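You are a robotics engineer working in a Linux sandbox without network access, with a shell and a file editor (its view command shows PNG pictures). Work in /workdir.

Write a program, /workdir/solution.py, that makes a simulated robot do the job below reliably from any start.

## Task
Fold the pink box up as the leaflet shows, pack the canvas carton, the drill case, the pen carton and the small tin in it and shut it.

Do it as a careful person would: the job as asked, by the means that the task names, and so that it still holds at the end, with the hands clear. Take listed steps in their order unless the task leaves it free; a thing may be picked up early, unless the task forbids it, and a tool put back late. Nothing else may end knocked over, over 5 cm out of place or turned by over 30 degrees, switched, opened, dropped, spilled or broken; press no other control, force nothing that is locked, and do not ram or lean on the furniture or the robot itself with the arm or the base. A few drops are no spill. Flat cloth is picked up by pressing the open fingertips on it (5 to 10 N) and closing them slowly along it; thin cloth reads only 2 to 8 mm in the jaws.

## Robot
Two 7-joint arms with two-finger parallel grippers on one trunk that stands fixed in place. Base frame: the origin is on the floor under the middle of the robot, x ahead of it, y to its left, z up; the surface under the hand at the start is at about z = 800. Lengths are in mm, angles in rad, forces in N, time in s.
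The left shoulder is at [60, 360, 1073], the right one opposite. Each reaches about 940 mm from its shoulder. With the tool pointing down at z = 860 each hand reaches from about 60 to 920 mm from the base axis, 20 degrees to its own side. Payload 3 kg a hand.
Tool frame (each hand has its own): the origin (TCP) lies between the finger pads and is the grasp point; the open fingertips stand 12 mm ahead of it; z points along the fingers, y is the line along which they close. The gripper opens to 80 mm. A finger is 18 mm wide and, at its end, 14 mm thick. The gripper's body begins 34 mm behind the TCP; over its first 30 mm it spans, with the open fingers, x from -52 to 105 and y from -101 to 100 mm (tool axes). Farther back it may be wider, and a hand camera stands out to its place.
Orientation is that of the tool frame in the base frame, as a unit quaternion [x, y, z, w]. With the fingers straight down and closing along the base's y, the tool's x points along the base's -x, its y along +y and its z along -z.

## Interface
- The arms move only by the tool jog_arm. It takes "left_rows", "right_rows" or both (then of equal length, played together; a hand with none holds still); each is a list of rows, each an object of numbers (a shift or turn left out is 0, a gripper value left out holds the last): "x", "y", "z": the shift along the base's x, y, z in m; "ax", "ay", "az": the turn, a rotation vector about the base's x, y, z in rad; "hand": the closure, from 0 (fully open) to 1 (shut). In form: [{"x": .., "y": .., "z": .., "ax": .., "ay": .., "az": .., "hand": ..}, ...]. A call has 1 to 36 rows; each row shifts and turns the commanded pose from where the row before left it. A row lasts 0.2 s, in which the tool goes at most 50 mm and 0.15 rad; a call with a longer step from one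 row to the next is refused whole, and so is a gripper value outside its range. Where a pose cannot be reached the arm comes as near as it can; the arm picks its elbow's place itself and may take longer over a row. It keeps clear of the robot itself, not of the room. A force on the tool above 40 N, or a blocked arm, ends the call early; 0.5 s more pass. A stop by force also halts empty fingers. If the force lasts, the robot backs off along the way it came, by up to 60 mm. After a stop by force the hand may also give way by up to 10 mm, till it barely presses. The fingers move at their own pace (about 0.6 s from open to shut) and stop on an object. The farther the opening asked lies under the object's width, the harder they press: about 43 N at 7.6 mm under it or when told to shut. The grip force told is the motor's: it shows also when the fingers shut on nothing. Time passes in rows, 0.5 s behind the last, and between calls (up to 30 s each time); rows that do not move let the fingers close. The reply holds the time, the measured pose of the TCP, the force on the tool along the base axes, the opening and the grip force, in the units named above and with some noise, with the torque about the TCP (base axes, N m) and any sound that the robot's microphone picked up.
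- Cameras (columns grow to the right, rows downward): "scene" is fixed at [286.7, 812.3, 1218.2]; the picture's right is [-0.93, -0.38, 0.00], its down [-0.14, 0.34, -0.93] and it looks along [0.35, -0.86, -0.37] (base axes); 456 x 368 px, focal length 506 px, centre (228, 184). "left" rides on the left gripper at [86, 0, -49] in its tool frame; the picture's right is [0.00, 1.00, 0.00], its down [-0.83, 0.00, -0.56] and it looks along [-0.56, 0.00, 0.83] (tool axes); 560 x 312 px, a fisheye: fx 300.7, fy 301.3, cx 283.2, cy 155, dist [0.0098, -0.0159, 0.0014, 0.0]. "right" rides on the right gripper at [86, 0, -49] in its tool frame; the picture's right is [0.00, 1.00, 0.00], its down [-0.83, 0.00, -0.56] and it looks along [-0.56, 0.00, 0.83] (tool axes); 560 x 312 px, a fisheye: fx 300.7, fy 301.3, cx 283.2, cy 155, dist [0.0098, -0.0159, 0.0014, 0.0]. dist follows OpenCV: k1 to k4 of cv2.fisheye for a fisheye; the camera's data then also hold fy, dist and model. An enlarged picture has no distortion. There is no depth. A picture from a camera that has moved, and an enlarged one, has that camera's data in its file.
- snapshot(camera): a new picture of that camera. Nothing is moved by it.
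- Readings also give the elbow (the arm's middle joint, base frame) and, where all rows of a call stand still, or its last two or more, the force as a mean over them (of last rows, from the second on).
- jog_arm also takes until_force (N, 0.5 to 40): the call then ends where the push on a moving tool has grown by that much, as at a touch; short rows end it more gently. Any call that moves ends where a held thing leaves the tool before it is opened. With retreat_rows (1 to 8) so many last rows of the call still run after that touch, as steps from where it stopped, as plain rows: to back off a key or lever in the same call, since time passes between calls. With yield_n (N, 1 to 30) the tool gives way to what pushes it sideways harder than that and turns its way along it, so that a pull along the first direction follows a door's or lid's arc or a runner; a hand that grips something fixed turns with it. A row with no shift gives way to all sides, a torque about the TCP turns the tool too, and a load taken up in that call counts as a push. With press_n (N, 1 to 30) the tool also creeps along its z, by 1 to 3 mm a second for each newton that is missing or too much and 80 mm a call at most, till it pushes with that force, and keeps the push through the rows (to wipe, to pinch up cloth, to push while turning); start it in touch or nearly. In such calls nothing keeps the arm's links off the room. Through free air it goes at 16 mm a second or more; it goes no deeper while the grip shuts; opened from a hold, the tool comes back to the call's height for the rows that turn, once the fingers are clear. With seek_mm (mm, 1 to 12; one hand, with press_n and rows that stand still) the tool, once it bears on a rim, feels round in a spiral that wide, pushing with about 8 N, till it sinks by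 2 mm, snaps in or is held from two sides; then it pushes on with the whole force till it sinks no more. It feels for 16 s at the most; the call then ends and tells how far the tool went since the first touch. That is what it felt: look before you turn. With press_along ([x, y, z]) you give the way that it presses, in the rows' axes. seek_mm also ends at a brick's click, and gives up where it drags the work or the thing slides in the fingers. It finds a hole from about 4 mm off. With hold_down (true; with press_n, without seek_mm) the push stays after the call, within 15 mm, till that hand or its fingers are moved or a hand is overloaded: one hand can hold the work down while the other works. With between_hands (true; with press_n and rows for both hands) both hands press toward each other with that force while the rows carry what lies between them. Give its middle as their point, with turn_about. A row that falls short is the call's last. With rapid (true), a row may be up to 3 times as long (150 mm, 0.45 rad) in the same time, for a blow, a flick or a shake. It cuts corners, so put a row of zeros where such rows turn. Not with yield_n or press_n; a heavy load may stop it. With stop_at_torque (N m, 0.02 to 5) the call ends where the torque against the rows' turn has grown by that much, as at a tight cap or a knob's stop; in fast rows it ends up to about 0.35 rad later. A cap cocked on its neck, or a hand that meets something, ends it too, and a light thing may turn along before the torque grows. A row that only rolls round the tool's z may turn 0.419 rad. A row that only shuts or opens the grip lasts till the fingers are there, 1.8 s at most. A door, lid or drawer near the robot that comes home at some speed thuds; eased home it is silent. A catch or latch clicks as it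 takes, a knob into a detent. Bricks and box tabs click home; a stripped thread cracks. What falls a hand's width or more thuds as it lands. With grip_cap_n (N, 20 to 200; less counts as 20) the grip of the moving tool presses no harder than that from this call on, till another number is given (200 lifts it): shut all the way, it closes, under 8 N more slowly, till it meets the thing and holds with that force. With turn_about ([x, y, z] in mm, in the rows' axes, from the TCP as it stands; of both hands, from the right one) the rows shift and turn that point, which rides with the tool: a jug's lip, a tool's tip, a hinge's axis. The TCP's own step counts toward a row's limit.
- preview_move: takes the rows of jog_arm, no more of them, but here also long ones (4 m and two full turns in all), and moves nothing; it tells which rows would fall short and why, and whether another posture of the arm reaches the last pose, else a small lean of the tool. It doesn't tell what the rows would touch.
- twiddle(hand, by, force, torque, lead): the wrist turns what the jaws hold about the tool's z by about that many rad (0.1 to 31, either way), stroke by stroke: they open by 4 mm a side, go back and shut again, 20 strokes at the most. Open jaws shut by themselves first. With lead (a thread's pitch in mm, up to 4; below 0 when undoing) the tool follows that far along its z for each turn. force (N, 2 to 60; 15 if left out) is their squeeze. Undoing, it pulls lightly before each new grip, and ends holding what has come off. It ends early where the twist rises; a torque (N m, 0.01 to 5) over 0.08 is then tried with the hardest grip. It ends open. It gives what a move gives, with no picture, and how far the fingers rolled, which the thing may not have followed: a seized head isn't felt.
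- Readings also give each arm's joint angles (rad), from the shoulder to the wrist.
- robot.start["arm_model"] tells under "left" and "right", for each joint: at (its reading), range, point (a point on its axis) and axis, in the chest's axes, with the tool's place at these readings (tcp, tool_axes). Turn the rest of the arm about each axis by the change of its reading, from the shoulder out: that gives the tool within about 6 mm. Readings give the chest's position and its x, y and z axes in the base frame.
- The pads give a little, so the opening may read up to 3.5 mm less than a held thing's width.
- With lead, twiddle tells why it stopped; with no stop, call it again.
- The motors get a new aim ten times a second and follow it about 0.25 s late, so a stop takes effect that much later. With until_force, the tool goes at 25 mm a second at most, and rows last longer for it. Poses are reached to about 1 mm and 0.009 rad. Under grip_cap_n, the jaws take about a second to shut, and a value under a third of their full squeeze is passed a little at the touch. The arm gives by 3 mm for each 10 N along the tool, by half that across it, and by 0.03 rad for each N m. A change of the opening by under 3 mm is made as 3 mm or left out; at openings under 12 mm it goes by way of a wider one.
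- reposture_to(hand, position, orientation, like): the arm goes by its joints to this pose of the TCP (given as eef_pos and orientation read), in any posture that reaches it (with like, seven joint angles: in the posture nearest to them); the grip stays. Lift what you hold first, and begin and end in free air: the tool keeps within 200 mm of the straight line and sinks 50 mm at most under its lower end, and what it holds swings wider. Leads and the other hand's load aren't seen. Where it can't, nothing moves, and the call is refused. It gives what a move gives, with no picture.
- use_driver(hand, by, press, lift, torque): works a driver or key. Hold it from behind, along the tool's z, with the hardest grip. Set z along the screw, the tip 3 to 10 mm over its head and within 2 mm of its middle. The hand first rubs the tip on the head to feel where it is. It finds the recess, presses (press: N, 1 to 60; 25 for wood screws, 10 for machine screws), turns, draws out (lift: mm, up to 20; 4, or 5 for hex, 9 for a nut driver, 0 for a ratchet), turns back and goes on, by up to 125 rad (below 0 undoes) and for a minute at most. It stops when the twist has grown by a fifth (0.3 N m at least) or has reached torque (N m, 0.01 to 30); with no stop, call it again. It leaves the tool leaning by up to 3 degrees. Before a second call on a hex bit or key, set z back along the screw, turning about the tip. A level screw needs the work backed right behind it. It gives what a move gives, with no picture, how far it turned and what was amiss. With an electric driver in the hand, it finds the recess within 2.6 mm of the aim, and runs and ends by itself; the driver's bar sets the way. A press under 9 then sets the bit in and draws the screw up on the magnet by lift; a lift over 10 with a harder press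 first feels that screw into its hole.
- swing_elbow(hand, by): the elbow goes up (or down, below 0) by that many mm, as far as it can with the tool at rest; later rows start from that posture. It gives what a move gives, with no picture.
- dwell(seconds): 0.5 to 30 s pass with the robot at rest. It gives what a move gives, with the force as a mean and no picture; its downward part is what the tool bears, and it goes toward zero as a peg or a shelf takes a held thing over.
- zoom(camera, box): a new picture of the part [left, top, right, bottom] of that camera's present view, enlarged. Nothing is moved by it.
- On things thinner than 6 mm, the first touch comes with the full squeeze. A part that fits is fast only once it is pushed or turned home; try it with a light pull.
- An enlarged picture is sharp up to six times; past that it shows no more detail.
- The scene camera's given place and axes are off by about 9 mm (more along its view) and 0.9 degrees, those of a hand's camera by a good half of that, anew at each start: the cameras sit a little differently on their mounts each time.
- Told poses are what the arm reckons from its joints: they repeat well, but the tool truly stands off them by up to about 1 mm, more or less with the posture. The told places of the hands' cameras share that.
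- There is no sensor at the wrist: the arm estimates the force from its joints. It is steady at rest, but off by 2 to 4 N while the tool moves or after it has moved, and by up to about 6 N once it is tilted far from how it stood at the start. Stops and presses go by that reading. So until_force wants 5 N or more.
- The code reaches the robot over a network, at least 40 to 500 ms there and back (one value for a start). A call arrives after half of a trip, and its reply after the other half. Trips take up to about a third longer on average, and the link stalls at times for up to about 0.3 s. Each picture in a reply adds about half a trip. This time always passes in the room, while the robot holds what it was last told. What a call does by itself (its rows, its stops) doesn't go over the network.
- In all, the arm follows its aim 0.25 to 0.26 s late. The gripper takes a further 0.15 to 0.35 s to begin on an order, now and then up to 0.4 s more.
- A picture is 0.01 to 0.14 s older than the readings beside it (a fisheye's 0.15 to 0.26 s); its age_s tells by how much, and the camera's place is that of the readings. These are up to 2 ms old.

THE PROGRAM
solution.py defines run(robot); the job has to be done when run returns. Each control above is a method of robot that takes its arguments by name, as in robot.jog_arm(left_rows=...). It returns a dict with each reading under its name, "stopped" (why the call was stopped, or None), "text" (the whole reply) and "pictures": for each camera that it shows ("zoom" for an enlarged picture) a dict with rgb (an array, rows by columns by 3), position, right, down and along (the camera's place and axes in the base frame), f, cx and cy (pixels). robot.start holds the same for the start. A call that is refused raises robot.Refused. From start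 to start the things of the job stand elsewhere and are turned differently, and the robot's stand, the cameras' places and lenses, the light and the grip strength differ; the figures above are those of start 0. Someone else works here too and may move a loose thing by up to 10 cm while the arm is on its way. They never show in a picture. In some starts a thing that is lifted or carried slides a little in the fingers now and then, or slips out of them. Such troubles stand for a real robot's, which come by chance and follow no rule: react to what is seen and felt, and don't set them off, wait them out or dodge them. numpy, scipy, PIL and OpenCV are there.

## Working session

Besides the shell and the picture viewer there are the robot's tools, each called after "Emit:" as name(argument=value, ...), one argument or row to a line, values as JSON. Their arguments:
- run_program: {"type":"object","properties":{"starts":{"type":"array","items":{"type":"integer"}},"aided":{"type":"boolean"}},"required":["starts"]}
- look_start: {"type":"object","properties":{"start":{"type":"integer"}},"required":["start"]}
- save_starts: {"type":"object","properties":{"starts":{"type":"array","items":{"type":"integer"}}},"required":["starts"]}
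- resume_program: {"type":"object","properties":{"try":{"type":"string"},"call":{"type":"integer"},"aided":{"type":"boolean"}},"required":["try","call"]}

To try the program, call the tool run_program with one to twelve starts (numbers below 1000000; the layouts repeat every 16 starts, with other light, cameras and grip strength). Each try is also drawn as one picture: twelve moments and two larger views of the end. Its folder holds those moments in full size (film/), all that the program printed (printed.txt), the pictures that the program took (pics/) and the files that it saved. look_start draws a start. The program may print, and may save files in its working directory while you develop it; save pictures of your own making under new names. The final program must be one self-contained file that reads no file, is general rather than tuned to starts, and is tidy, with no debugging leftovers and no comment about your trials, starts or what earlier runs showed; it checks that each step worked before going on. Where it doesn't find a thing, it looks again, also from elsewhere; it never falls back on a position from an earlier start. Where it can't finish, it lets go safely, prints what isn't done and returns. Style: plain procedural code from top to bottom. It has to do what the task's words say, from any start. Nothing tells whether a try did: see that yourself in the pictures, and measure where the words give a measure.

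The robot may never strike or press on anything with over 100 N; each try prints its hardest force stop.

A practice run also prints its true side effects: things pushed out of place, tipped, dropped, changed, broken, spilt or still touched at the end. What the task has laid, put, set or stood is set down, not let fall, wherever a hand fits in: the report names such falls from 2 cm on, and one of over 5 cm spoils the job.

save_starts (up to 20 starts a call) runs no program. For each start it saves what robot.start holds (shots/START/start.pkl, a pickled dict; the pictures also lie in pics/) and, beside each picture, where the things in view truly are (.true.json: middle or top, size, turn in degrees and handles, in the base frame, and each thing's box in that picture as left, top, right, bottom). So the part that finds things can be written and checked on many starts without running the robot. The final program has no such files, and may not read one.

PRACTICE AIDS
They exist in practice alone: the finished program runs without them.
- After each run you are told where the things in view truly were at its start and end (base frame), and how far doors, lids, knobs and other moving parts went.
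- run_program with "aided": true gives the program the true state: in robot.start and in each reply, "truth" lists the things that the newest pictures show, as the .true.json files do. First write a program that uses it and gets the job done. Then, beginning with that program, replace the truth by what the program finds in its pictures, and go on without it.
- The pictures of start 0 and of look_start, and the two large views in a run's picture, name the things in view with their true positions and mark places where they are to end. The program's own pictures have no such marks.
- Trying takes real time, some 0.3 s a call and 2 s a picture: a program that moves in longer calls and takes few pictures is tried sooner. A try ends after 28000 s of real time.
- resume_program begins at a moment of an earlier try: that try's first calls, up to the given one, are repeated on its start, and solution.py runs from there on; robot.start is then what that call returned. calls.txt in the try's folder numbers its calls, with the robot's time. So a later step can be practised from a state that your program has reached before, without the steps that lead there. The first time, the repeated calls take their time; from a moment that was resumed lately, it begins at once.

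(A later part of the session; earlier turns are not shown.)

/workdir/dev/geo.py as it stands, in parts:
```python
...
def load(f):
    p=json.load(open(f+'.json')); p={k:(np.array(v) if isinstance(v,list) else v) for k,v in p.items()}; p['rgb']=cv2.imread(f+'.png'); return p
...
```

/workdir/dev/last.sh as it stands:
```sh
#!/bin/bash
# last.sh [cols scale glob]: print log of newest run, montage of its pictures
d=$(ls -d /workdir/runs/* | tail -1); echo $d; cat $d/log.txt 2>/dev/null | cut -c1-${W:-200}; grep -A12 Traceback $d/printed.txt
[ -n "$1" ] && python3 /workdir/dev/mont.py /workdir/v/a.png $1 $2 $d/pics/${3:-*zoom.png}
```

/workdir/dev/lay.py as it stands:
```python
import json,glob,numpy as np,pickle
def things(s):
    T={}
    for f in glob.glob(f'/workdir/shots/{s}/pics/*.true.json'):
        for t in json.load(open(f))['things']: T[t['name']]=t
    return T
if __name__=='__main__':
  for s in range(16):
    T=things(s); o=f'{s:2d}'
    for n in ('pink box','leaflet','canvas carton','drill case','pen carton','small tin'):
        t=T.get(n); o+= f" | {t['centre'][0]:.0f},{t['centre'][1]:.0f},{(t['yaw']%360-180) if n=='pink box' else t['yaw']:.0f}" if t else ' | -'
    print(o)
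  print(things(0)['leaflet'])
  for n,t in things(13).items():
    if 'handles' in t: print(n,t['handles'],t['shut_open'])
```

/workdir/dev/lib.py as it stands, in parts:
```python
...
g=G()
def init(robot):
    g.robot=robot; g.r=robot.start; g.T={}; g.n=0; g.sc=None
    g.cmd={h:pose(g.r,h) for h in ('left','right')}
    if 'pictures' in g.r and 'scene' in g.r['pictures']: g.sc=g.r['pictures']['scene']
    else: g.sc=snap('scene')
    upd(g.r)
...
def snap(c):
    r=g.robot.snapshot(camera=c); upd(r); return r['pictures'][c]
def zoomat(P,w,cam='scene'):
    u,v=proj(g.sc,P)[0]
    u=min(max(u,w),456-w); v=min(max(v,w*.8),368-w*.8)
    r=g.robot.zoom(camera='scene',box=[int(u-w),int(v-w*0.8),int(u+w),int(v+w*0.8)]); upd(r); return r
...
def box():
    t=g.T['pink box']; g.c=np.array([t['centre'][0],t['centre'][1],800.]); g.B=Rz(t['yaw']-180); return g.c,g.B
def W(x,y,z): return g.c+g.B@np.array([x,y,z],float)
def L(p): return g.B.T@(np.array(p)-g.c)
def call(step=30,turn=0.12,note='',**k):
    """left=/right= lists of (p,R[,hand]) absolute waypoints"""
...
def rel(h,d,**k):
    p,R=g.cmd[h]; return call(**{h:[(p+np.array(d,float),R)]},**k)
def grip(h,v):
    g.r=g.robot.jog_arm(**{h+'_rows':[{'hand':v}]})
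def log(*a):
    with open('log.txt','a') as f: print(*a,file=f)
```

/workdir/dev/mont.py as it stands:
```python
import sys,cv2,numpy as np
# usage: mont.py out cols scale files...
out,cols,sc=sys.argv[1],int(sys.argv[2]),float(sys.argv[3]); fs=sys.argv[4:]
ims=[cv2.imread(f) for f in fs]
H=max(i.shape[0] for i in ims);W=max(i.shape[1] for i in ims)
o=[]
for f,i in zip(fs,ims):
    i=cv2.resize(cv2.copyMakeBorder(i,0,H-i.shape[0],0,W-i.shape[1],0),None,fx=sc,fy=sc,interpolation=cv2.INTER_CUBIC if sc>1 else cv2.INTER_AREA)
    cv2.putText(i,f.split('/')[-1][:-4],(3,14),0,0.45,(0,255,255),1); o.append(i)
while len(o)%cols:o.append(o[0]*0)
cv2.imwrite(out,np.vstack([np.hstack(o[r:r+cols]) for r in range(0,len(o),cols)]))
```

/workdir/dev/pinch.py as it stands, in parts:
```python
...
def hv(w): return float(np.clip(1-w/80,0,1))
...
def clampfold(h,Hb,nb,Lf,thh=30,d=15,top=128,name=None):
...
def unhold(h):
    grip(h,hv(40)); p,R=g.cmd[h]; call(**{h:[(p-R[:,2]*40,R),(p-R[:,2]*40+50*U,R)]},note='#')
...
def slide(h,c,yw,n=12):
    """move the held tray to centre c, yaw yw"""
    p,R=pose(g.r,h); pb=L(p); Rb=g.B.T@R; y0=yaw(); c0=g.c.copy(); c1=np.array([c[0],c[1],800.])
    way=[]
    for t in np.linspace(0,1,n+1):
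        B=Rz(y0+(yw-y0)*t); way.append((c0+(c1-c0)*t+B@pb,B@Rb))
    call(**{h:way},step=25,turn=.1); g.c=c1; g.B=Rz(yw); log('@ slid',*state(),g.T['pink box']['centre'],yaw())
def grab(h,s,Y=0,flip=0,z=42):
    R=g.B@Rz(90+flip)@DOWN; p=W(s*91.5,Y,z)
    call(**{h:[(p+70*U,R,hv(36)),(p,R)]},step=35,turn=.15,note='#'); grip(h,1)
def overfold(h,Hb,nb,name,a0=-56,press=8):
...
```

```bash
cd /workdir; dev/last.sh 2 1.3 '*[te].png' | grep -v '^#'
```

```text
/workdir/runs/027_start13
 r [ 127.1 -260.     4.4] err [0.  0.3 0. ] 0.2 F [-1.6  3.9  3.3] w 49.8
 r [ 124.2 -260.    22.5] err [ 0.  -0.  -0.6] 0.3 F [-1.   3.6  1.3] w 12.8
@ clamp 28.2 2.3 [723.0, -270.0, 802.0]
 r [  62.5 -259.3   37.7] err [ 0.7 -0.   0.3] 0.4 F [1.  3.  2.7] w 2.3
@ top 122.7 [723.0, -268.0, 802.0] 0
 r [  97.3 -258.9   43.5] err [1.1 0.6 0.2] 0.5 F [1.5 2.9 2. ] w 2.2
 r [  98.3 -259.5  132.9] err [ 0.5 -0.4 -0.4] 0.2 F [0.  1.9 2.2] w 30.2
@ rest 63.6 [ 2. -1.] 0.0
 r [ -98.8 -260.5  103.4] err [ -0.5 -28.6  99. ] 15.7 F [1.3 2.7 3.7] w 50.2 right hand out of reach, approached as far as the arm can: row 7 (row 7: the arm would meet the other arm; sho
 r [ -98.5 -260.4  102.5] err [ -0.4 -25.7  79.4] 15.9 F [1.4 3.3 4.1] w 13.2 right hand out of reach, approached as far as the arm can: row 1 (row 1: the arm would meet the other arm; sho
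@ clamp 1.4 0.0 [724.0, -270.0, 802.0]
 r [ -98.4 -260.4  102.5] err [-0.4 35.9 65.1] 78.2 F [1.4 3.4 4.1] w 0.0 right hand out of reach, approached as far as the arm can: row 1 (row 1: the arm would meet the other arm; sho
@ top 1.4 [724.0, -270.0, 802.0] 0
 r [ -98.5 -259.6   43.3] err [ 0.4  0.6 -0. ] 0.6 F [-0.1  2.2  1.5] w 0.0
 r [ -97.7 -259.8  133.3] err [ 0.2 -0.2 -0. ] 0.6 F [-0.5  1.6  0.9] w 30.0
@ rest 1.4 [0. 0.] 0.0
 r [ -38.9 -182.2   41.8] err [-0.1  0.6 -0.1] 0.4 F [-0.2  2.4  1.6] w 2.8
@ slid [1. 2.] 1.0 [626.0, -268.0, 802.0] -24.0
 r [  -0.3 -344.3    4.2] err [-0.5 -0.5 -0.2] 0.5 F [-1.9  0.6  0.9] w 49.8
 r [   0.2 -341.3   22.5] err [-0.1 -0.8 -0.6] 0.5 F [-2.7  4.   2. ] w 12.8
@ clamp 29.3 2.3 [625.0, -268.0, 802.0]
 r [   0.9 -279.3   38.3] err [ 0.6 -0.8  0.9] 0.3 F [0.9 0.5 2.6] w 2.2
@ top 123.7 [624.0, -268.0, 802.0] 0
 r [   0.1 -314.4   44.5] err [-0.  -0.3  1.2] 0.7 F [-1.2  5.  10.8] w 2.2
 r [   0.1 -314.5  132.9] err [-0.  -0.4 -0.4] 0.5 F [-1.   4.3  2.7] w 30.4
@ rest 64.2 [-6.  3.] 1.0
 r [-68.6 -36.1  41.7] err [-0.6 -0.6 -0.1] 0.5 F [-2.6  2.4  3.5] w 2.8
@ slid [0. 1.] 1.0 [635.0, -269.0, 802.0] 1.0000000000000029
 r [  80.3 -238.    22.2] err [-0.3 -1.   6.5] 0.6 F [-2.4  2.3 13.8] w 79.9
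@ set 63.4
 r [  54.  -236.8   25.6] err [2.  0.3 7.4] 0.7 F [ 5.7  1.8 15.6] w 31.9
@ 130 126.2 [-1.  0.] -0.0
 r [  49.3 -237.1   16.7] err [ 2.1 -0.  10.4] 1.7 F [-2.7  1.8 21.8] w 31.9
@ flat 172.0 [-4.  0.] -0.0
@ rest 94.3 [-3.  3.] -2.0
 r [ -79.8 -237.2   21. ] err [ 0.8 -0.2  5.3] 1.6 F [-5.8  4.7 15.8] w 78.7
@ set 1.3
 r [ -52.5 -236.9   23.8] err [-0.5  0.2  5.6] 1.0 F [-8.1  1.1 21.2] w 30.4
@ 130 1.3 [2. 0.] -1.0
 r [ -43.7 -237.    15.3] err [0.4 0.9 9. ] 0.7 F [-2.6  0.3 21.4] w 32.3
@ flat 1.3 [10.  1.] 1.0
@ rest 1.3 [0. 0.] 0.0
 r [  -0.5 -297.1   21.9] err [-0.5 -0.2  6.2] 0.7 F [-4.8  1.9 14.9] w 79.0
@ set 64.0
 r [   0.3 -270.5   25.3] err [ 0.3 -2.2  7.1] 0.3 F [-1.3 -4.7 16. ] w 31.9
@ 130 128.4 [ 1. -1.] 0.0
 r [  -1.3 -262.6   16.6] err [-0.3 -1.1 10.3] 1.3 F [-4.4  0.4 23.1] w 32.5
@ flat 172.0 [-1.  8.] 0.0
@ rest 94.2 [ 0. 10.] 0.0
```

```bash
cd /workdir
python3 - <<'E'
import json
for s in (0,5):
  d=json.load(open(f'shots/{s}/pics/000_scene.true.json'))
  print({k:v for k,v in d.items() if k!='things'})
  for t in d['things']:
    if 'pivot' not in t: print(t)
E
grep -c . runs/027_start13/calls.txt; python3 - <<'E'
import sys; sys.path.insert(0,'/workdir/dev')
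from lay import *
for s in range(16):
    T=things(s); xe=T['leaflet']['centre'][0]-315
    print(s,int(xe),'leaf',T['leaflet']['centre'][:2],T['leaflet'].get('yaw'),*[(n[:3],int(T[n]['centre'][0]-xe),int(T[n]['centre'][1]),int(T[n]['yaw'])) for n in ('canvas carton','drill case','pen carton','small tin')])
E
```

```text
{'time_s': 0.0}
{'name': 'pink box', 'centre': [691.0, -271.0, 801.0], 'size': [183.0, 173.0, 3.0], 'yaw': -152.0, 'tilt': 0, 'foot_top_z': [800.0, 803.0], 'box': [196, 159, 281, 186]}
{'name': 'canvas carton', 'centre': [647.0, 173.0, 810.0], 'size': [130.0, 45.0, 20.0], 'yaw': -176.0, 'tilt': 0, 'foot_top_z': [800.0, 820.0], 'box': [120, 240, 206, 276]}
{'name': 'pink box inside', 'top': [692.0, -273.0, 803.0], 'size': [156.0, 136.0], 'yaw': -152.0}
{'name': 'drill case', 'centre': [587.0, -2.0, 810.0], 'size': [85.0, 52.0, 20.0], 'yaw': 80.0, 'tilt': 0, 'foot_top_z': [800.0, 820.0], 'box': [214, 205, 259, 236]}
{'name': 'pen carton', 'centre': [594.0, 303.0, 809.0], 'size': [125.0, 26.0, 18.0], 'yaw': 90.0, 'tilt': 0, 'foot_top_z': [800.0, 818.0], 'box': [117, 279, 181, 344]}
{'name': 'small tin', 'centre': [677.0, 40.0, 809.0], 'size': [45.0, 45.0, 19.0], 'yaw': 26.0, 'tilt': 0, 'foot_top_z': [800.0, 819.0], 'box': [171, 212, 196, 231]}
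{'name': 'leaflet', 'centre': [843.0, 136.0, 933.0], 'size': [420.0, 193.0, 265.0], 'yaw': -92.0, 'tilt': 0, 'foot_top_z': [800.0, 1065.0], 'box': [0, 67, 180, 307]}
{'time_s': 0.0}
{'name': 'pink box', 'centre': [632.0, -310.0, 801.0], 'size': [183.0, 173.0, 3.0], 'yaw': 151.0, 'tilt': 0, 'foot_top_z': [800.0, 803.0], 'box': [216, 182, 314, 219]}
{'name': 'canvas carton', 'centre': [592.0, 259.0, 810.0], 'size': [130.0, 45.0, 20.0], 'yaw': -65.0, 'tilt': 0, 'foot_top_z': [800.0, 820.0], 'box': [113, 130, 155, 145]}
{'name': 'pink box inside', 'top': [631.0, -311.0, 803.0], 'size': [156.0, 136.0], 'yaw': 151.0}
{'name': 'drill case', 'centre': [601.0, 8.0, 810.0], 'size': [85.0, 52.0, 20.0], 'yaw': -174.0, 'tilt': 0, 'foot_top_z': [800.0, 820.0], 'box': [158, 150, 194, 168]}
{'name': 'pen carton', 'centre': [510.0, -56.0, 809.0], 'size': [125.0, 26.0, 18.0], 'yaw': -81.0, 'tilt': 0, 'foot_top_z': [800.0, 818.0], 'box': [138, 162, 177, 184]}
{'name': 'small tin', 'centre': [564.0, 127.0, 809.0], 'size': [45.0, 45.0, 19.0], 'yaw': -22.0, 'tilt': 0, 'foot_top_z': [800.0, 819.0], 'box': [136, 144, 152, 155]}
{'name': 'leaflet', 'centre': [794.0, 145.0, 933.0], 'size': [420.0, 193.0, 265.0], 'yaw': -89.0, 'tilt': 0, 'foot_top_z': [800.0, 1065.0], 'box': [150, 47, 276, 162]}
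261
0 528 leaf [843.0, 136.0] -92.0 ('can', 119, 173, -176) ('dri', 59, -2, 80) ('pen', 66, 303, 90) ('sma', 149, 40, 26)
1 479 leaf [794.0, 140.0] -90.0 ('can', 173, 211, 92) ('dri', 156, -43, 165) ('pen', 56, 45, -108) ('sma', 61, 157, 18)
2 460 leaf [775.0, 206.0] -88.0 ('can', 123, 284, 29) ('dri', 130, 70, -97) ('pen', 63, 51, -84) ('sma', 107, 177, -8)
3 464 leaf [779.0, 135.0] -91.0 ('can', 167, 244, 95) ('dri', 150, -17, 87) ('pen', 48, 146, -74) ('sma', 130, 124, -153)
4 579 leaf [894.0, 90.0] -90.0 ('can', 141, 170, -93) ('dri', 155, 14, -87) ('pen', 63, 65, -85) ('sma', 71, -81, 101)
5 479 leaf [794.0, 145.0] -89.0 ('can', 113, 259, -65) ('dri', 122, 8, -174) ('pen', 31, -56, -81) ('sma', 85, 127, -22)
6 479 leaf [794.0, 147.0] -90.0 ('can', 144, 249, 102) ('dri', 112, -86, -158) ('pen', 32, 146, -94) ('sma', 128, 16, -122)
7 485 leaf [800.0, 185.0] -90.0 ('can', 146, 155, 85) ('dri', 53, 24, 75) ('pen', 67, 236, 96) ('sma', 166, 6, 42)
8 516 leaf [831.0, 106.0] -85.0 ('can', 115, 258, 152) ('dri', 129, -43, 134) ('pen', 60, 110, -86) ('sma', 135, 65, -171)
9 529 leaf [844.0, 140.0] -90.0 ('can', 146, 334, 64) ('dri', 78, 35, -55) ('pen', 142, 164, -59) ('sma', 120, -76, 2)
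10 461 leaf [776.0, 133.0] -89.0 ('can', 117, 303, -166) ('dri', 143, -19, 5) ('pen', 117, 126, -68) ('sma', 47, -63, -57)
11 473 leaf [788.0, 117.0] -90.0 ('can', 72, 248, 107) ('dri', 128, -94, -124) ('pen', 134, 36, -5) ('sma', 144, 119, -156)Traceback (most recent call last):
  File "<stdin>", line 4, in <module>
KeyError: 'leaflet'
```

```bash
cd /workdir
cat >> dev/pinch.py <<'E'
SLOT={'drill case':((5,25.5),0,52,90),'canvas carton':((-48.5,-10),21.5,45,90),'pen carton':((58,-10),21.5,26,90),'small tin':((9.5,-59),0,45,0)}
def pack(h,name,c,yw):
    (X,Y),off,wd,ty=SLOT[name]; sh=np.array([60,360 if h=='left' else -360])
    az=np.degrees(np.arctan2(c[1]-sh[1],c[0]-sh[0])); a=(yw-az+90)%180-90+az if ty else az
    if h=='left': ty=-ty
    R1=g.B@Rz(ty)@DOWN; p1=W(X,Y-off,25.3); R0=Rz(a)@DOWN
    p0=np.array([c[0],c[1],822.3])+R0@R1.T@(g.B@np.array([0,-off,0.]))
    p,R=g.cmd[h]
    call(**{h:[(np.r_[p[:2],max(p[2],920)],R),(p0+100*U,R0,hv(wd+22)),(p0,R0)]},step=35,turn=.15,note='#'); f0=g.robot.dwell(seconds=.5)[h+'_wrist_force']
    g.r=g.robot.jog_arm(**{h+'_rows':[{'hand':1}]},grip_cap_n=20)
    call(**{h:[(p0+90*U,R0)]},step=20); f1=g.robot.dwell(seconds=.5)[h+'_wrist_force']; log('@ weight',name,np.array(f1)-f0,g.r[h+'_gripper_force'])
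    call(**{h:[(p1+87*U,R1),(p1+25*U,R1)]},step=30,turn=.15,note='#'); call(**{h:[(p1-1*U,R1)]},step=6,until_force=8)
    grip(h,hv(wd+6)); rel(h,(0,0,90),note='#'); snap(h)
    if name in g.T: log('@ placed',name,L(g.T[name]['centre']),g.T[name]['yaw'],g.T[name]['tilt'])
E
cat > solution.py <<'E'
import sys; sys.path.insert(0,'/workdir/dev')
from pinch import *
def run(robot):
    init(robot); zoomat(np.array([720,-270,800.]),60); box(); xe=523
    call(left=[(np.array([400,450,1050.]),DOWN)],step=45)
    clampfold('right',(86.7,-260),(1,0),44,d=13,top=124,name='left lid wing')
    clampfold('right',(-86.7,-260),(-1,0),44,d=13,top=124,name='right lid wing')
    grab('right',-1); slide('right',(xe+102,-270),-25); unhold('right')
    clampfold('right',(0,-303),(0,-1),44,d=13,top=124,name='lid flap')
    grab('right',-1); slide('right',(xe+112,-270),0); unhold('right'); snap('scene')
    overfold('right',(86.7,-237),(1,0),'left lid wing')
    overfold('right',(-86.7,-237),(-1,0),'right lid wing')
    overfold('right',(0,-303),(0,-1),'lid flap'); snap('scene')
    pack('right','drill case',(639,-19),-80)
    pack('right','small tin',(653,150),0)
    pack('right','pen carton',(564,200),103)
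    grab('right',-1,Y=20); slide('right',(xe+100,-110),0); unhold('right')
    call(right=[(np.array([500,-450,1000.]),DOWN)],step=45,turn=.15)
    pack('left','canvas carton',(636,262),89); snap('scene')
E
```

```text
(no output)
```

Emit:
resume_program(
  try="026_start13",
  call=171,
  aided=true,
)

```text
start 13: the program ran to its end; ended at 464 s after 139 calls; force stops 0; side effects: none; picture: runs/028_start13/film.png
truly, at the start (base frame, mm): pink box middle [660.0, -290.0, 801.0], turned -174.0 degrees; canvas carton middle [636.0, 262.0, 810.0], turned 89.0 degrees; pink box inside top [660.0, -291.0, 803.0], turned -174.0 degrees; drill case middle [639.0, -19.0, 810.0], turned -80.0 degrees; pen carton middle [564.0, 200.0, 809.0], turned 103.0 degrees; small tin middle [653.0, 150.0, 809.0], turned 172.0 degrees; pink box right side middle [542.0, -302.0, 801.0], turned to 0.0 degrees (shut 90.0, open 0.0); pink box front wall middle [648.0, -177.0, 801.0], turned to -0.0 degrees (shut 90.0, open 0.0); pink box back wall middle [672.0, -402.0, 801.0], turned to -0.0 degrees (shut 90.0, open 0.0); pink box right front ear middle [531.0, -190.0, 801.0], turned to -0.0 degrees (shut 90.0, open 0.0); pink box right back ear middle [554.0, -414.0, 801.0], turned to 0.0 degrees (shut 90.0, open 0.0); pink box wall top middle [645.0, -147.0, 801.0], turned to -0.0 degrees (shut 90.0, open 0.0); pink box left side middle [777.0, -277.0, 801.0], turned to 0.0 degrees (shut 90.0, open 0.0); pink box inner wall middle [642.0, -118.0, 801.0], turned to -0.0 degrees (shut 90.0, open 0.0); pink box left front ear middle [765.0, -165.0, 801.0], turned to -0.0 degrees (shut 90.0, open 0.0); pink box left back ear middle [789.0, -389.0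, 801.0], turned to 0.0 degrees (shut 90.0, open 0.0)
truly, at the end (base frame, mm): pink box middle [611.0, -110.0, 801.0], turned 179.0 degrees; canvas carton middle [569.0, -119.0, 813.0], turned 90.0 degrees; pink box inside top [611.0, -112.0, 803.0], turned 179.0 degrees; drill case middle [620.0, -84.0, 813.0], turned -91.0 degrees; pen carton middle [664.0, -120.0, 812.0], turned 89.0 degrees; small tin middle [626.0, -171.0, 812.0], turned 123.0 degrees; pink box right back ear middle [547.0, -192.0, 828.0], turned to 90.9 degrees (shut 90.0, open 0.0); pink box right side middle [519.0, -109.0, 828.0], turned to 89.1 degrees (shut 90.0, open 0.0); pink box wall top middle [612.0, -26.0, 855.0], turned to 89.6 degrees (shut 90.0, open 0.0); pink box left back ear middle [672.0, -194.0, 828.0], turned to 90.6 degrees (shut 90.0, open 0.0); pink box back wall middle [609.0, -223.0, 801.0], turned to 0.0 degrees (shut 90.0, open 0.0); pink box right front ear middle [549.0, -26.0, 828.0], turned to 89.6 degrees (shut 90.0, open 0.0); pink box inner wall middle [612.0, -30.0, 828.0], turned to 89.7 degrees (shut 90.0, open 0.0); pink box front wall middle [612.0, -23.0, 828.0], turned to 89.5 degrees (shut 90.0, open 0.0); pink box left side middle [703.0, -111.0, 828.0], turned to 89.1 degrees (shut 90.0, open 0.0); pink box left front ear middle [675.0, -27.0, 828.0], turned to 89.6 degrees (shut 90.0, open 0.0)
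truly, parts that move: pink box right side turns from 90 (shut) to 0 (open) degrees: 0 at the start, 0 to 90.3 on the way, 89.1 at the end; pink box front wall turns from 90 (shut) to 0 (open) degrees: -0 at the start, -0 to 89.5 on the way, 89.5 at the end; pink box back wall turns from 90 (shut) to 0 (open) degrees: -0 at the start, -0.5 to 1.3 on the way, 0 at the end; pink box right front ear turns from 90 (shut) to 0 (open) degrees: -0 at the start, -0 to 89.6 on the way, 89.6 at the end; pink box right back ear turns from 90 (shut) to 0 (open) degrees: 0 at the start, 0 to 91.3 on the way, 90.9 at the end; pink box wall top turns from 90 (shut) to 0 (open) degrees: -0 at the start, -0 to 89.6 on the way, 89.6 at the end; pink box left side turns from 90 (shut) to 0 (open) degrees: 0 at the start, 0 to 89.2 on the way, 89.1 at the end; pink box inner wall turns from 90 (shut) to 0 (open) degrees: -0 at the start, -0 to 89.7 on the way, 89.7 at the end
```

```bash
cd /workdir; dev/last.sh 3 1 '*[te].png' | grep -v '^#' | grep -v '^ r.*w [0-9.]*$'
```

```text
/workdir/runs/028_start13
 l [-719.4 -322.5  250. ] err [-0.5  0.4  0. ] 0.4 F [ 1.1  0.6 -0.3] w 40.3
@ clamp 27.9 2.3 [723.0, -270.0, 802.0]
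@ top 122.6 [723.0, -268.0, 802.0] 0
@ rest 63.8 [ 1. -1.] 0.0
@ clamp 28.8 2.3 [724.0, -269.0, 802.0]
@ top 123.3 [724.0, -273.0, 802.0] 0
@ rest 63.4 [ 0. -1.] 0.0
@ slid [0. 0.] -0.0 [625.0, -270.0, 802.0] -25.0
@ clamp 27.8 2.3 [625.0, -269.0, 802.0]
@ top 124.4 [622.0, -270.0, 804.0] 1
@ rest 64.0 [-4.  3.] -0.0
@ slid [ 4. -2.] -1.0 [639.0, -272.0, 802.0] -1.0
@ set 63.5
@ 130 127.9 [1. 0.] 0.0
@ flat 172.0 [-5.  0.] 0.0
@ rest 94.0 [-3.  2.] -2.0
@ set 63.2
@ 130 131.2 [ 2. -1.] 0.0
@ flat 172.0 [8. 0.] 0.0
@ rest 94.5 [1. 2.] 2.0
@ set 63.8
@ 130 129.0 [ 2. -3.] 0.0
@ flat 172.0 [-1.  9.] 0.0
@ rest 94.4 [-1.  9.] 0.0
@ weight drill case [ 0.3 -0.1 -0.3] 19.2
 r [ 6.2 24.5 23.5] err [ 1.2 -1.  -0.8] 0.5 F [-2.3  2.3  2.8] w 51.5 stopped in row 5 (right hand): the force on the tool changed by as much as was asked; the commanded pose now l
@ placed drill case [ 5.5 26.1 13. ] -91.0 0
@ weight small tin [-0.1  0.9 -2. ] 17.5
 r [  9.1 -57.8  25.2] err [-0.4  1.2  0.9] 0.3 F [0.  1.2 1.3] w 43.7 stopped in row 5 (right hand): the force on the tool changed by as much as was asked; the commanded pose now l
@ placed small tin [ 10.  -57.8  12. ] 130.0 0
@ weight pen carton [-2.7  2.2  1. ] 17.3
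 r [ 57.3 -33.2  36.8] err [-0.7 -1.7 12.5] 0.4 F [-1.7  3.9  4.7] w 25.0 stopped in row 5 (right hand): the force on the tool changed by as much as was asked; the commanded pose now l
@ placed pen carton [ 57.2 -10.   12. ] 89.0 0
@ slid [-2.  1.] 0.0 [621.0, -109.0, 801.0] 1.4033418597069752e-14
 l [ 14.8 349.2 112.1] err [ 0.2 -0.3 -0.2] 0.2 F [ 0.   0.8 -0.9] w 43.4
@ weight canvas carton [-0.7 -0.9 -0.8] 18.7
 l [-49.5 -31.8  25.5] err [-1.  -0.3  1.2] 0.1 F [1.3 0.4 3.3] w 43.4
@ placed canvas carton [-52. -10.  13.] 90.0 0
```

```bash
cd /workdir
tail -1 runs/028_start13/calls.txt
cat >> dev/pinch.py <<'E'
def e_(a): return np.array([0,-np.cos(np.radians(a)),np.sin(np.radians(a))])
def lidpt(b,a,r): return np.array([0,-86.5,1.5])+53.3*e_(b)+r*e_(a)
def lang():
    zoomat(W(0,-60,90),70); r=zoomat(W(0,-86,40),25); t=g.T['pink box']
    return ' '.join(f"{k}={g.T[k]['now']:.0f}" for k in ('back wall','lid','lid flap','left lid wing','right lid wing') if k in g.T)+f" box {L(t['centre'])} tilt {t['tilt']}"
def pusher(b,a,r,p,w=50):
    R=Rx(p)@Rz(90)@DOWN; P=lidpt(b,a,r)+1.5*e_(a-90)
    if r>163: P=P+R[:,2]*18
    return W(*(P+R[:,0]*8.6-R[:,2]*12.3)),g.B@R,hv(w)
E
cat > solution.py <<'E'
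import sys; sys.path.insert(0,'/workdir/dev')
from pinch import *
def run(robot):
    init(robot); zoomat(np.array([611,-110,800.]),60); box()
    g.r=robot.jog_arm(right_rows=[{'hand':hv(40)}],grip_cap_n=200)
    R=g.B@Rx(-45)@Rz(-90)@DOWN; p=W(0,90.5,53.7)-R[:,2]*12.3
    call(left=[(p+80*U,R,hv(60)),(p+4*U,R)],step=35,turn=.15); call(left=[(p-7*U,R)],step=5); log(lang())
    def fl(b):
        R=Rx(-b-4)@DOWN; return W(*(lidpt(b,b,163.2)-R[:,2]*38)),g.B@R
    p,R=fl(0); call(right=[(p+80*U,R),(p,R)],step=35,turn=.15); grip('right',1)
    call(right=[fl(b) for b in np.linspace(0,60,9)[1:]],turn=.15); log(lang())
    call(right=[fl(b) for b in (50,40,32)],turn=.15); grip('right',hv(50)); p,R=g.cmd['right']
    call(right=[(p-R[:,2]*35,R)]); log(lang())
    q,Q,_=pusher(28,28,163.2,45)
    call(right=[(W(0,-280,230),g.B@Rz(45)@DOWN),(q+g.B@np.array([0,-45,50]),Q),(q+g.B@np.array([0,-35,-10]),Q),(q+g.B@np.array([0,-5,-10]),Q)],step=35,turn=.15); log(lang())
    call(right=[pusher(b,b,163.2,p) for b,p in ((30,45),(45,40),(60,35),(75,30),(90,22))],step=20); log(lang())
    call(right=[pusher(90,105,163.2,15),pusher(90,120,145,12),pusher(90,135,145,10)],step=20); log(lang())
    call(right=[pusher(88,142,110,5),pusher(86,150,78,0)],step=15); log(lang())
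    for b,a in ((84,156),(82,160),(82,164),(84,168),(86,172),(89,177)):
        call(right=[pusher(b,a,78,0)],step=5); log(b,a,lang())
    rel('left',(0,40,40))
    call(right=[pusher(90,180,78,0)],step=5); log(lang());rel('right',(0,0,-6),step=5); log(lang()); rel('right',(0,0,60),step=10); log(lang()); snap('right'); snap('scene')
E
```

```text
310 464.1 s snapshot
```

```bash
cd /workdir; tail -12 dev/pinch.py; cat solution.py | head -8; ls runs | tail -2
```

```text
    call(**{h:[(p1+87*U,R1),(p1+25*U,R1)]},step=30,turn=.15,note='#'); call(**{h:[(p1-1*U,R1)]},step=6,until_force=8)
    grip(h,hv(wd+6)); rel(h,(0,0,90),note='#'); snap(h)
    if name in g.T: log('@ placed',name,L(g.T[name]['centre']),g.T[name]['yaw'],g.T[name]['tilt'])
def e_(a): return np.array([0,-np.cos(np.radians(a)),np.sin(np.radians(a))])
def lidpt(b,a,r): return np.array([0,-86.5,1.5])+53.3*e_(b)+r*e_(a)
def lang():
    zoomat(W(0,-60,90),70); r=zoomat(W(0,-86,40),25); t=g.T['pink box']
    return ' '.join(f"{k}={g.T[k]['now']:.0f}" for k in ('back wall','lid','lid flap','left lid wing','right lid wing') if k in g.T)+f" box {L(t['centre'])} tilt {t['tilt']}"
def pusher(b,a,r,p,w=50):
    R=Rx(p)@Rz(90)@DOWN; P=lidpt(b,a,r)+1.5*e_(a-90)
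    if r>163: P=P+R[:,2]*18
    return W(*(P+R[:,0]*8.6-R[:,2]*12.3)),g.B@R,hv(w)
import sys; sys.path.insert(0,'/workdir/dev')
from pinch import *
def run(robot):
    init(robot); zoomat(np.array([611,-110,800.]),60); box()
    g.r=robot.jog_arm(right_rows=[{'hand':hv(40)}],grip_cap_n=200)
    R=g.B@Rx(-45)@Rz(-90)@DOWN; p=W(0,90.5,53.7)-R[:,2]*12.3
    call(left=[(p+80*U,R,hv(60)),(p+4*U,R)],step=35,turn=.15); call(left=[(p-7*U,R)],step=5); log(lang())
    def fl(b):
027_start13
028_start13
```

Emit:
resume_program(
  try="028_start13",
  call=310,
  aided=true,
)

```text
start 13: the program ran to its end; ended at 519 s after 58 calls; force stops 0; side effects: none; picture: runs/029_start13/film.png
truly, at the start (base frame, mm): pink box middle [660.0, -290.0, 801.0], turned -174.0 degrees; canvas carton middle [636.0, 262.0, 810.0], turned 89.0 degrees; pink box inside top [660.0, -291.0, 803.0], turned -174.0 degrees; drill case middle [639.0, -19.0, 810.0], turned -80.0 degrees; pen carton middle [564.0, 200.0, 809.0], turned 103.0 degrees; small tin middle [653.0, 150.0, 809.0], turned 172.0 degrees; pink box right side middle [542.0, -302.0, 801.0], turned to 0.0 degrees (shut 90.0, open 0.0); pink box front wall middle [648.0, -177.0, 801.0], turned to -0.0 degrees (shut 90.0, open 0.0); pink box back wall middle [672.0, -402.0, 801.0], turned to -0.0 degrees (shut 90.0, open 0.0); pink box right front ear middle [531.0, -190.0, 801.0], turned to -0.0 degrees (shut 90.0, open 0.0); pink box right back ear middle [554.0, -414.0, 801.0], turned to 0.0 degrees (shut 90.0, open 0.0); pink box wall top middle [645.0, -147.0, 801.0], turned to -0.0 degrees (shut 90.0, open 0.0); pink box left side middle [777.0, -277.0, 801.0], turned to 0.0 degrees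 (shut 90.0, open 0.0); pink box inner wall middle [642.0, -118.0, 801.0], turned to -0.0 degrees (shut 90.0, open 0.0); pink box left front ear middle [765.0, -165.0, 801.0], turned to -0.0 degrees (shut 90.0, open 0.0); pink box left back ear middle [789.0, -389.0, 801.0], turned to 0.0 degrees (shut 90.0, open 0.0)
truly, at the end (base frame, mm): pink box middle [612.0, -113.0, 801.0], turned 179.0 degrees; canvas carton middle [570.0, -121.0, 813.0], turned 90.0 degrees; pink box inside top [612.0, -115.0, 803.0], turned 179.0 degrees; drill case middle [621.0, -87.0, 813.0], turned -91.0 degrees; pen carton middle [665.0, -123.0, 812.0], turned 88.0 degrees; small tin middle [650.0, 154.0, 809.0], turned 175.0 degrees; pink box wall top middle [613.0, -29.0, 855.0], turned to 89.5 degrees (shut 90.0, open 0.0); pink box front wall middle [613.0, -26.0, 828.0], turned to 89.5 degrees (shut 90.0, open 0.0); pink box inner wall middle [613.0, -33.0, 828.0], turned to 89.7 degrees (shut 90.0, open 0.0); pink box right front ear middle [551.0, -29.0, 828.0], turned to 89.6 degrees (shut 90.0, open 0.0); pink box left front ear middle [676.0, -31.0, 828.0], turned to 89.6 degrees (shut 90.0, open 0.0); pink box right back ear middle [548.0, -195.0, 828.0], turned to 90.9 degrees (shut 90.0, open 0.0); pink box right side middle [520.0, -112.0, 828.0], turned to 89.1 degrees (shut 90.0, open 0.0); pink box left back ear middle [673.0, -197.0, 828.0], turned to 90.6 degrees (shut 90.0, open 0.0); pink box left side middle [704.0, -114.0, 828.0], turned to 89.1 degrees (shut 90.0, open 0.0); pink box back wall middle [610.0, -225.0, 808.0], turned to 14.6 degrees (shut 90.0, open 0.0)
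truly, parts that move: pink box right side turns from 90 (shut) to 0 (open) degrees: 0 at the start, 0 to 90.3 on the way, 89.1 at the end; pink box front wall turns from 90 (shut) to 0 (open) degrees: -0 at the start, -0 to 89.6 on the way, 89.5 at the end; pink box back wall turns from 90 (shut) to 0 (open) degrees: -0 at the start, -0.5 to 14.6 on the way, 14.6 at the end; pink box right front ear turns from 90 (shut) to 0 (open) degrees: -0 at the start, -0 to 89.8 on the way, 89.6 at the end; pink box right back ear turns from 90 (shut) to 0 (open) degrees: 0 at the start, 0 to 91.3 on the way, 90.9 at the end; pink box wall top turns from 90 (shut) to 0 (open) degrees: -0 at the start, -0 to 89.6 on the way, 89.5 at the end; pink box left side turns from 90 (shut) to 0 (open) degrees: 0 at the start, 0 to 89.2 on the way, 89.1 at the end; pink box inner wall turns from 90 (shut) to 0 (open) degrees: -0 at the start, -0 to 89.7 on the way, 89.7 at the end
```

```bash
cd /workdir; dev/last.sh 4 0.8 '*.png' | grep -v '^#'
```

```text
/workdir/runs/029_start13
 l [ 0.6 98.7 66.6] err [ 0.6 -0.5  0.2] 0.2 F [0.4 2.6 3.5] w 59.6
 l [ 1.4 99.6 60.3] err [1.4 0.4 4.9] 0.4 F [-2.2  4.2 13.6] w 59.4
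back wall=-0 lid flap=94 right lid wing=94 box [0. 0. 1.] tilt 0
 r [  -0.2 -299.9   39. ] err [-0.2  0.4 -0.4] 0.3 F [-0.3  3.3  3.1] w 39.8
 r [  -0.2 -160.6  205.4] err [-0.2 -0.  -0.3] 0.3 F [0.6 1.7 3.1] w 2.8
back wall=-0 lid=13 lid flap=90 left lid wing=94 right lid wing=94 box [ 1. -1.  2.] tilt 0
 r [   0.1 -248.1  146.8] err [ 0.1 -0.4 -0.2] 0.3 F [-0.7  0.5  4.2] w 2.8
 r [   0.2 -226.6  174.7] err [ 0.2  0.6 -0.6] 0.3 F [-1.8  2.1  3.3] w 50.2
back wall=-0 lid=-2 lid flap=93 left lid wing=94 right lid wing=94 box [ 1. -1.  1.] tilt 0
 r [   0.4 -286.5   81.8] err [ 0.4 -1.1  0.1] 0.5 F [-2.1 -1.5  1.5] w 50.2
back wall=-0 lid=-1 lid flap=127 left lid wing=94 right lid wing=94 box [ 1. -2.  1.] tilt 0
 r [  0.7 -93.7 209.8] err [0.7 0.1 0.3] 0.4 F [0.  0.2 1.7] w 50.2
back wall=15 lid=-1 lid flap=127 left lid wing=94 right lid wing=94 box [ 1. -2.  1.] tilt 0
 r [  0.5   4.6 169.1] err [0.5 0.2 0.1] 0.5 F [-2.6  1.5  3.6] w 50.2
back wall=15 lid=-1 lid flap=127 left lid wing=94 right lid wing=94 box [ 1. -2.  1.] tilt 0
 r [ -0.  -31.9 107.3] err [-0.   0.1  0. ] 0.4 F [-0.1  2.   4.8] w 50.2
back wall=15 lid=-1 lid flap=127 left lid wing=94 right lid wing=94 box [ 1. -2.  1.] tilt 0
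 r [  0.5 -29.6  99.8] err [ 0.5  0.4 -0.1] 0.5 F [-2.   2.4  3.8] w 50.2
84 156 back wall=15 lid=-1 lid flap=127 left lid wing=94 right lid wing=94 box [ 1. -2.  1.] tilt 0
 r [  0.1 -29.7  94.8] err [0.1 0.  0.1] 0.5 F [-1.8  2.8  2.9] w 50.2
82 160 back wall=15 lid=-1 lid flap=127 left lid wing=94 right lid wing=94 box [ 1. -2.  1.] tilt 0
 r [  0.3 -27.4  90.1] err [0.3 0.5 0.6] 0.3 F [-1.4  3.   2.4] w 50.2
82 164 back wall=15 lid=-1 lid flap=127 left lid wing=94 right lid wing=94 box [ 1. -2.  1.] tilt 0
 r [  0.3 -24.8  84.5] err [ 0.3 -0.1  0. ] 0.5 F [-0.5  2.4  2.8] w 50.2
84 168 back wall=15 lid=-1 lid flap=127 left lid wing=94 right lid wing=94 box [ 1. -2.  1.] tilt 0
 r [  0.3 -21.3  79.4] err [0.3 0.5 0.1] 0.5 F [-0.7  3.2  2.9] w 50.2
86 172 back wall=15 lid=-1 lid flap=127 left lid wing=94 right lid wing=94 box [ 1. -2.  1.] tilt 0
 r [  0.  -17.4  72.3] err [ 0.   0.8 -0.4] 0.5 F [-1.1  1.9  2.1] w 50.2
89 177 back wall=15 lid=-1 lid flap=127 left lid wing=94 right lid wing=94 box [ 1. -2.  1.] tilt 0
 l [ -0.5 138.9  96. ] err [ 0.2 -0.3  0.6] 0.1 F [0.7 2.3 0.8] w 59.6
 r [ -0.2 -16.6  68.2] err [-0.2  0.5 -0.4] 0.5 F [-1.1  2.4  3.2] w 50.2
back wall=15 lid=-1 lid flap=127 left lid wing=94 right lid wing=94 box [ 1. -2.  1.] tilt 0
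 r [ -0.  -16.7  62.7] err [-0.   0.4  0.1] 0.5 F [-0.3  2.   3.1] w 50.2
back wall=15 lid=-1 lid flap=127 left lid wing=94 right lid wing=94 box [ 1. -2.  1.] tilt 0
 r [  0.5 -17.  122.6] err [0.5 0.1 0. ] 0.5 F [-2.3  1.9  2.4] w 50.2
back wall=15 lid=-1 lid flap=127 left lid wing=94 right lid wing=94 box [ 1. -2.  1.] tilt 0
```

```bash
cd /workdir; ls runs/029_start13/pics/*.png | head -20; python3 dev/mont.py v/a.png 3 0.9 $(ls runs/029_start13/pics/*zoom.png | sed -n '2p;4p;6p;8p;10p;12p')
```

```text
runs/029_start13/pics/361_scene.png
runs/029_start13/pics/362_zoom.png
runs/029_start13/pics/366_zoom.png
runs/029_start13/pics/367_zoom.png
runs/029_start13/pics/371_zoom.png
runs/029_start13/pics/372_zoom.png
runs/029_start13/pics/376_zoom.png
runs/029_start13/pics/377_zoom.png
runs/029_start13/pics/379_zoom.png
runs/029_start13/pics/380_zoom.png
runs/029_start13/pics/383_zoom.png
runs/029_start13/pics/384_zoom.png
runs/029_start13/pics/386_zoom.png
runs/029_start13/pics/387_zoom.png
runs/029_start13/pics/389_zoom.png
runs/029_start13/pics/390_zoom.png
runs/029_start13/pics/392_zoom.png
runs/029_start13/pics/393_zoom.png
runs/029_start13/pics/395_zoom.png
runs/029_start13/pics/396_zoom.png
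```

View /workdir/v/a.png

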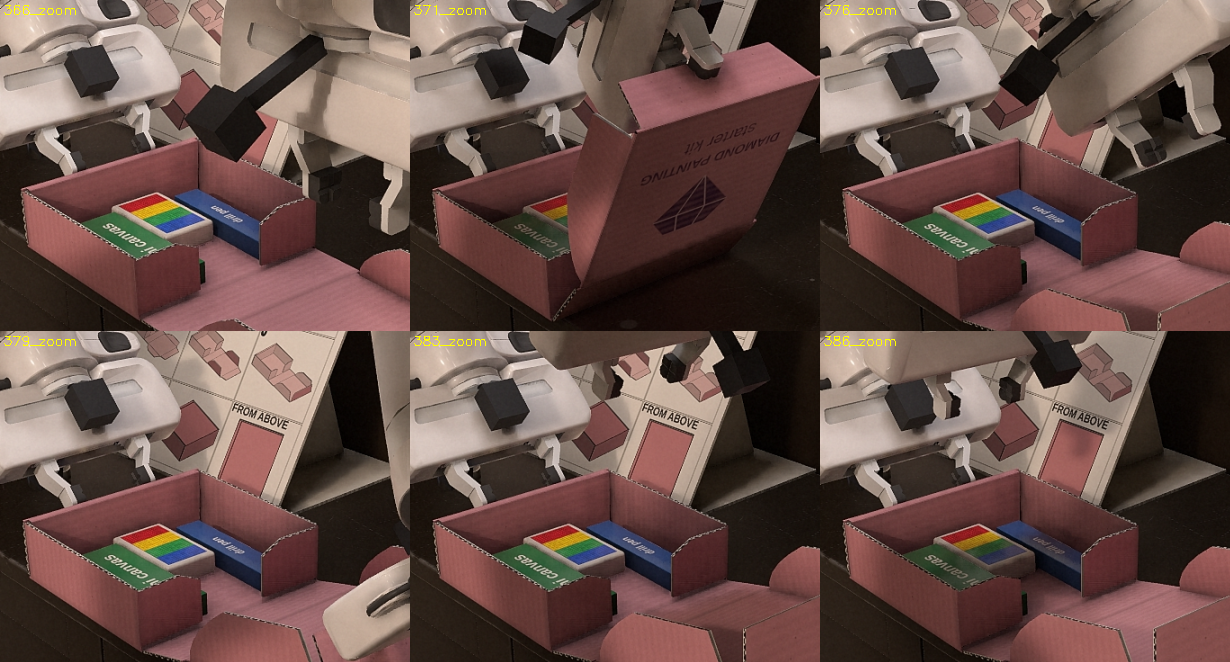

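```bash
cd /workdir
cat >> dev/pinch.py <<'E'
def lang(b=60,a=90):
    F={}
    for P,w in ((W(*lidpt(b,a,60)),62),(W(*lidpt(b,a,150)),25),(W(*(lidpt(b,a,0)*.5+[0,-43,0])),12)):
        for t in zoomat(P,w)['truth']: F[t['name'].replace('pink box ','')]=t
        if all(k in F for k in ('back wall','lid','lid flap','pink box')): break
    t=g.T['pink box']
    return ' '.join(f"{k}={F[k]['now']:.0f}" for k in ('back wall','lid','lid flap','left lid wing','right lid wing') if k in F)+f" box {L(t['centre'])} tilt {t['tilt']}"
def pusher(b,a,r,p,w=20,X=-40):
    R=Rx(p)@Rz(90)@DOWN; P=lidpt(b,a,r)+1.5*e_(a-90)+[X,0,0]
    if r>163: P=P+R[:,2]*16+R[:,0]*1.5
    return W(*(P+R[:,0]*8.6-R[:,2]*12.3)),g.B@R,hv(w)
E
cat > solution.py <<'E'
import sys; sys.path.insert(0,'/workdir/dev')
from pinch import *
def run(robot):
    init(robot); zoomat(np.array([611,-110,800.]),60); box(); xe=523
    g.r=robot.jog_arm(right_rows=[{'hand':hv(40)}],grip_cap_n=200)
    call(left=[(np.array([480,200,1000.]),DOWN)],step=45,turn=.15)
    grab('right',-1,Y=20); slide('right',(xe+100,-180),-25); unhold('right')
    R=g.B@Rx(-45)@Rz(-90)@DOWN; p=W(-30,90.5,53.7)-R[:,2]*12.3
    q,Q,hh=pusher(0,0,163.2,35); back=g.B@np.array([0,-1.,0])
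    call(right=[(q+back*40+130*U,Q,hh),(q+back*40-4*U,Q),(q-4*U,Q)],step=35,turn=.15); log(lang(0,0))
    call(left=[(p+80*U,R,hv(60)),(p+4*U,R)],step=35,turn=.15); call(left=[(p-7*U,R)],step=5)
    call(right=[pusher(b,b,163.2,p) for b,p in ((0,35),(10,35),(20,35),(30,35))],step=15); log(lang(30,30))
    call(right=[pusher(b,b,163.2,p) for b,p in ((45,35),(60,33),(75,28),(90,22))],step=20); log(lang(90,90))
    call(right=[pusher(90,105,163.2,15),pusher(90,120,145,12),pusher(90,135,145,10)],step=20); log(lang(90,135))
    call(right=[pusher(88,142,110,5),pusher(86,150,78,0)],step=15); log(lang(88,150))
    for b,a in ((84,156),(82,160),(82,164),(84,168),(86,172),(89,177)):
        call(right=[pusher(b,a,78,0)],step=5); log(b,a,lang(b,a))
    rel('left',g.B@(0,40,40))
    call(right=[pusher(90,180,78,0)],step=5); log(lang(90,180));rel('right',(0,0,-6),step=5); log(lang(90,180)); rel('right',(0,0,60),step=10); log(lang(90,180)); snap('right'); snap('scene')
E
```

```text
(no output)
```

Emit:
resume_program(
  try="028_start13",
  call=310,
  aided=true,
)

```text
start 13: the program ran to its end; ended at 523 s after 50 calls; force stops 2, the hardest at 48 N; side effects: kit box lid is still touched; picture: runs/030_start13/film.png
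truly, at the start (base frame, mm): pink box middle [660.0, -290.0, 801.0], turned -174.0 degrees; canvas carton middle [636.0, 262.0, 810.0], turned 89.0 degrees; pink box inside top [660.0, -291.0, 803.0], turned -174.0 degrees; drill case middle [639.0, -19.0, 810.0], turned -80.0 degrees; pen carton middle [564.0, 200.0, 809.0], turned 103.0 degrees; small tin middle [653.0, 150.0, 809.0], turned 172.0 degrees; pink box right side middle [542.0, -302.0, 801.0], turned to 0.0 degrees (shut 90.0, open 0.0); pink box front wall middle [648.0, -177.0, 801.0], turned to -0.0 degrees (shut 90.0, open 0.0); pink box back wall middle [672.0, -402.0, 801.0], turned to -0.0 degrees (shut 90.0, open 0.0); pink box right front ear middle [531.0, -190.0, 801.0], turned to -0.0 degrees (shut 90.0, open 0.0); pink box right back ear middle [554.0, -414.0, 801.0], turned to 0.0 degrees (shut 90.0, open 0.0); pink box wall top middle [645.0, -147.0, 801.0], turned to -0.0 degrees (shut 90.0, open 0.0); pink box left side middle [777.0, -277.0, 801.0], turned to 0.0 degrees (shut 90.0, open 0.0); pink box inner wall middle [642.0, -118.0, 801.0], turned to -0.0 degrees (shut 90.0, open 0.0); pink box left front ear middle [765.0, -165.0, 801.0], turned to -0.0 degrees (shut 90.0, open 0.0); pink box left back ear middle [789.0, -389.0, 801.0], turned to 0.0 degrees (shut 90.0, open 0.0)
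truly, at the end (base frame, mm): pink box middle [631.0, -174.0, 801.0], turned 154.0 degrees; canvas carton middle [591.0, -158.0, 813.0], turned 65.0 degrees; pink box inside top [630.0, -175.0, 803.0], turned 154.0 degrees; drill case middle [650.0, -153.0, 813.0], turned -116.0 degrees; pen carton middle [676.0, -204.0, 812.0], turned 63.0 degrees; small tin middle [650.0, 154.0, 809.0], turned 175.0 degrees; pink box lid middle [614.0, -207.0, 910.0], turned to 56.8 degrees (shut 90.0, open 0.0); pink box right lid wing middle [545.0, -155.0, 898.0], turned to 94.2 degrees (shut 90.0, open 0.0); pink box wall top middle [667.0, -98.0, 855.0], turned to 89.8 degrees (shut 90.0, open 0.0); pink box lid flap middle [646.0, -142.0, 950.0], turned to 94.3 degrees (shut 90.0, open 0.0); pink box front wall middle [669.0, -95.0, 828.0], turned to 89.5 degrees (shut 90.0, open 0.0); pink box right front ear middle [611.0, -71.0, 828.0], turned to 89.6 degrees (shut 90.0, open 0.0); pink box inner wall middle [665.0, -102.0, 828.0], turned to 89.4 degrees (shut 90.0, open 0.0); pink box right back ear middle [538.0, -221.0, 828.0], turned to 91.3 degrees (shut 90.0, open 0.0); pink box right side middle [548.0, -133.0, 828.0], turned to 89.4 degrees (shut 90.0, open 0.0); pink box left lid wing middle [699.0, -230.0, 898.0], turned to 93.7 degrees (shut 90.0, open 0.0)
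truly, parts that move: pink box right side turns from 90 (shut) to 0 (open) degrees: 0 at the start, 0 to 89.6 on the way, 89.4 at the end; pink box front wall turns from 90 (shut) to 0 (open) degrees: -0 at the start, -0 to 90.2 on the way, 89.5 at the end; pink box back wall turns from 90 (shut) to 0 (open) degrees: -0 at the start, -0 to 90.8 on the way, 90.6 at the end; pink box right front ear turns from 90 (shut) to 0 (open) degrees: -0 at the start, -0 to 89.8 on the way, 89.6 at the end; pink box right back ear turns from 90 (shut) to 0 (open) degrees: 0 at the start, 0 to 98.2 on the way, 91.3 at the end; pink box wall top turns from 90 (shut) to 0 (open) degrees: -0 at the start, -0 to 89.8 on the way, 89.8 at the end; pink box left side turns from 90 (shut) to 0 (open) degrees: 0 at the start, 0 to 89.1 on the way, 89.1 at the end; pink box inner wall turns from 90 (shut) to 0 (open) degrees: -0 at the start, -0 to 89.7 on the way, 89.4 at the end
```

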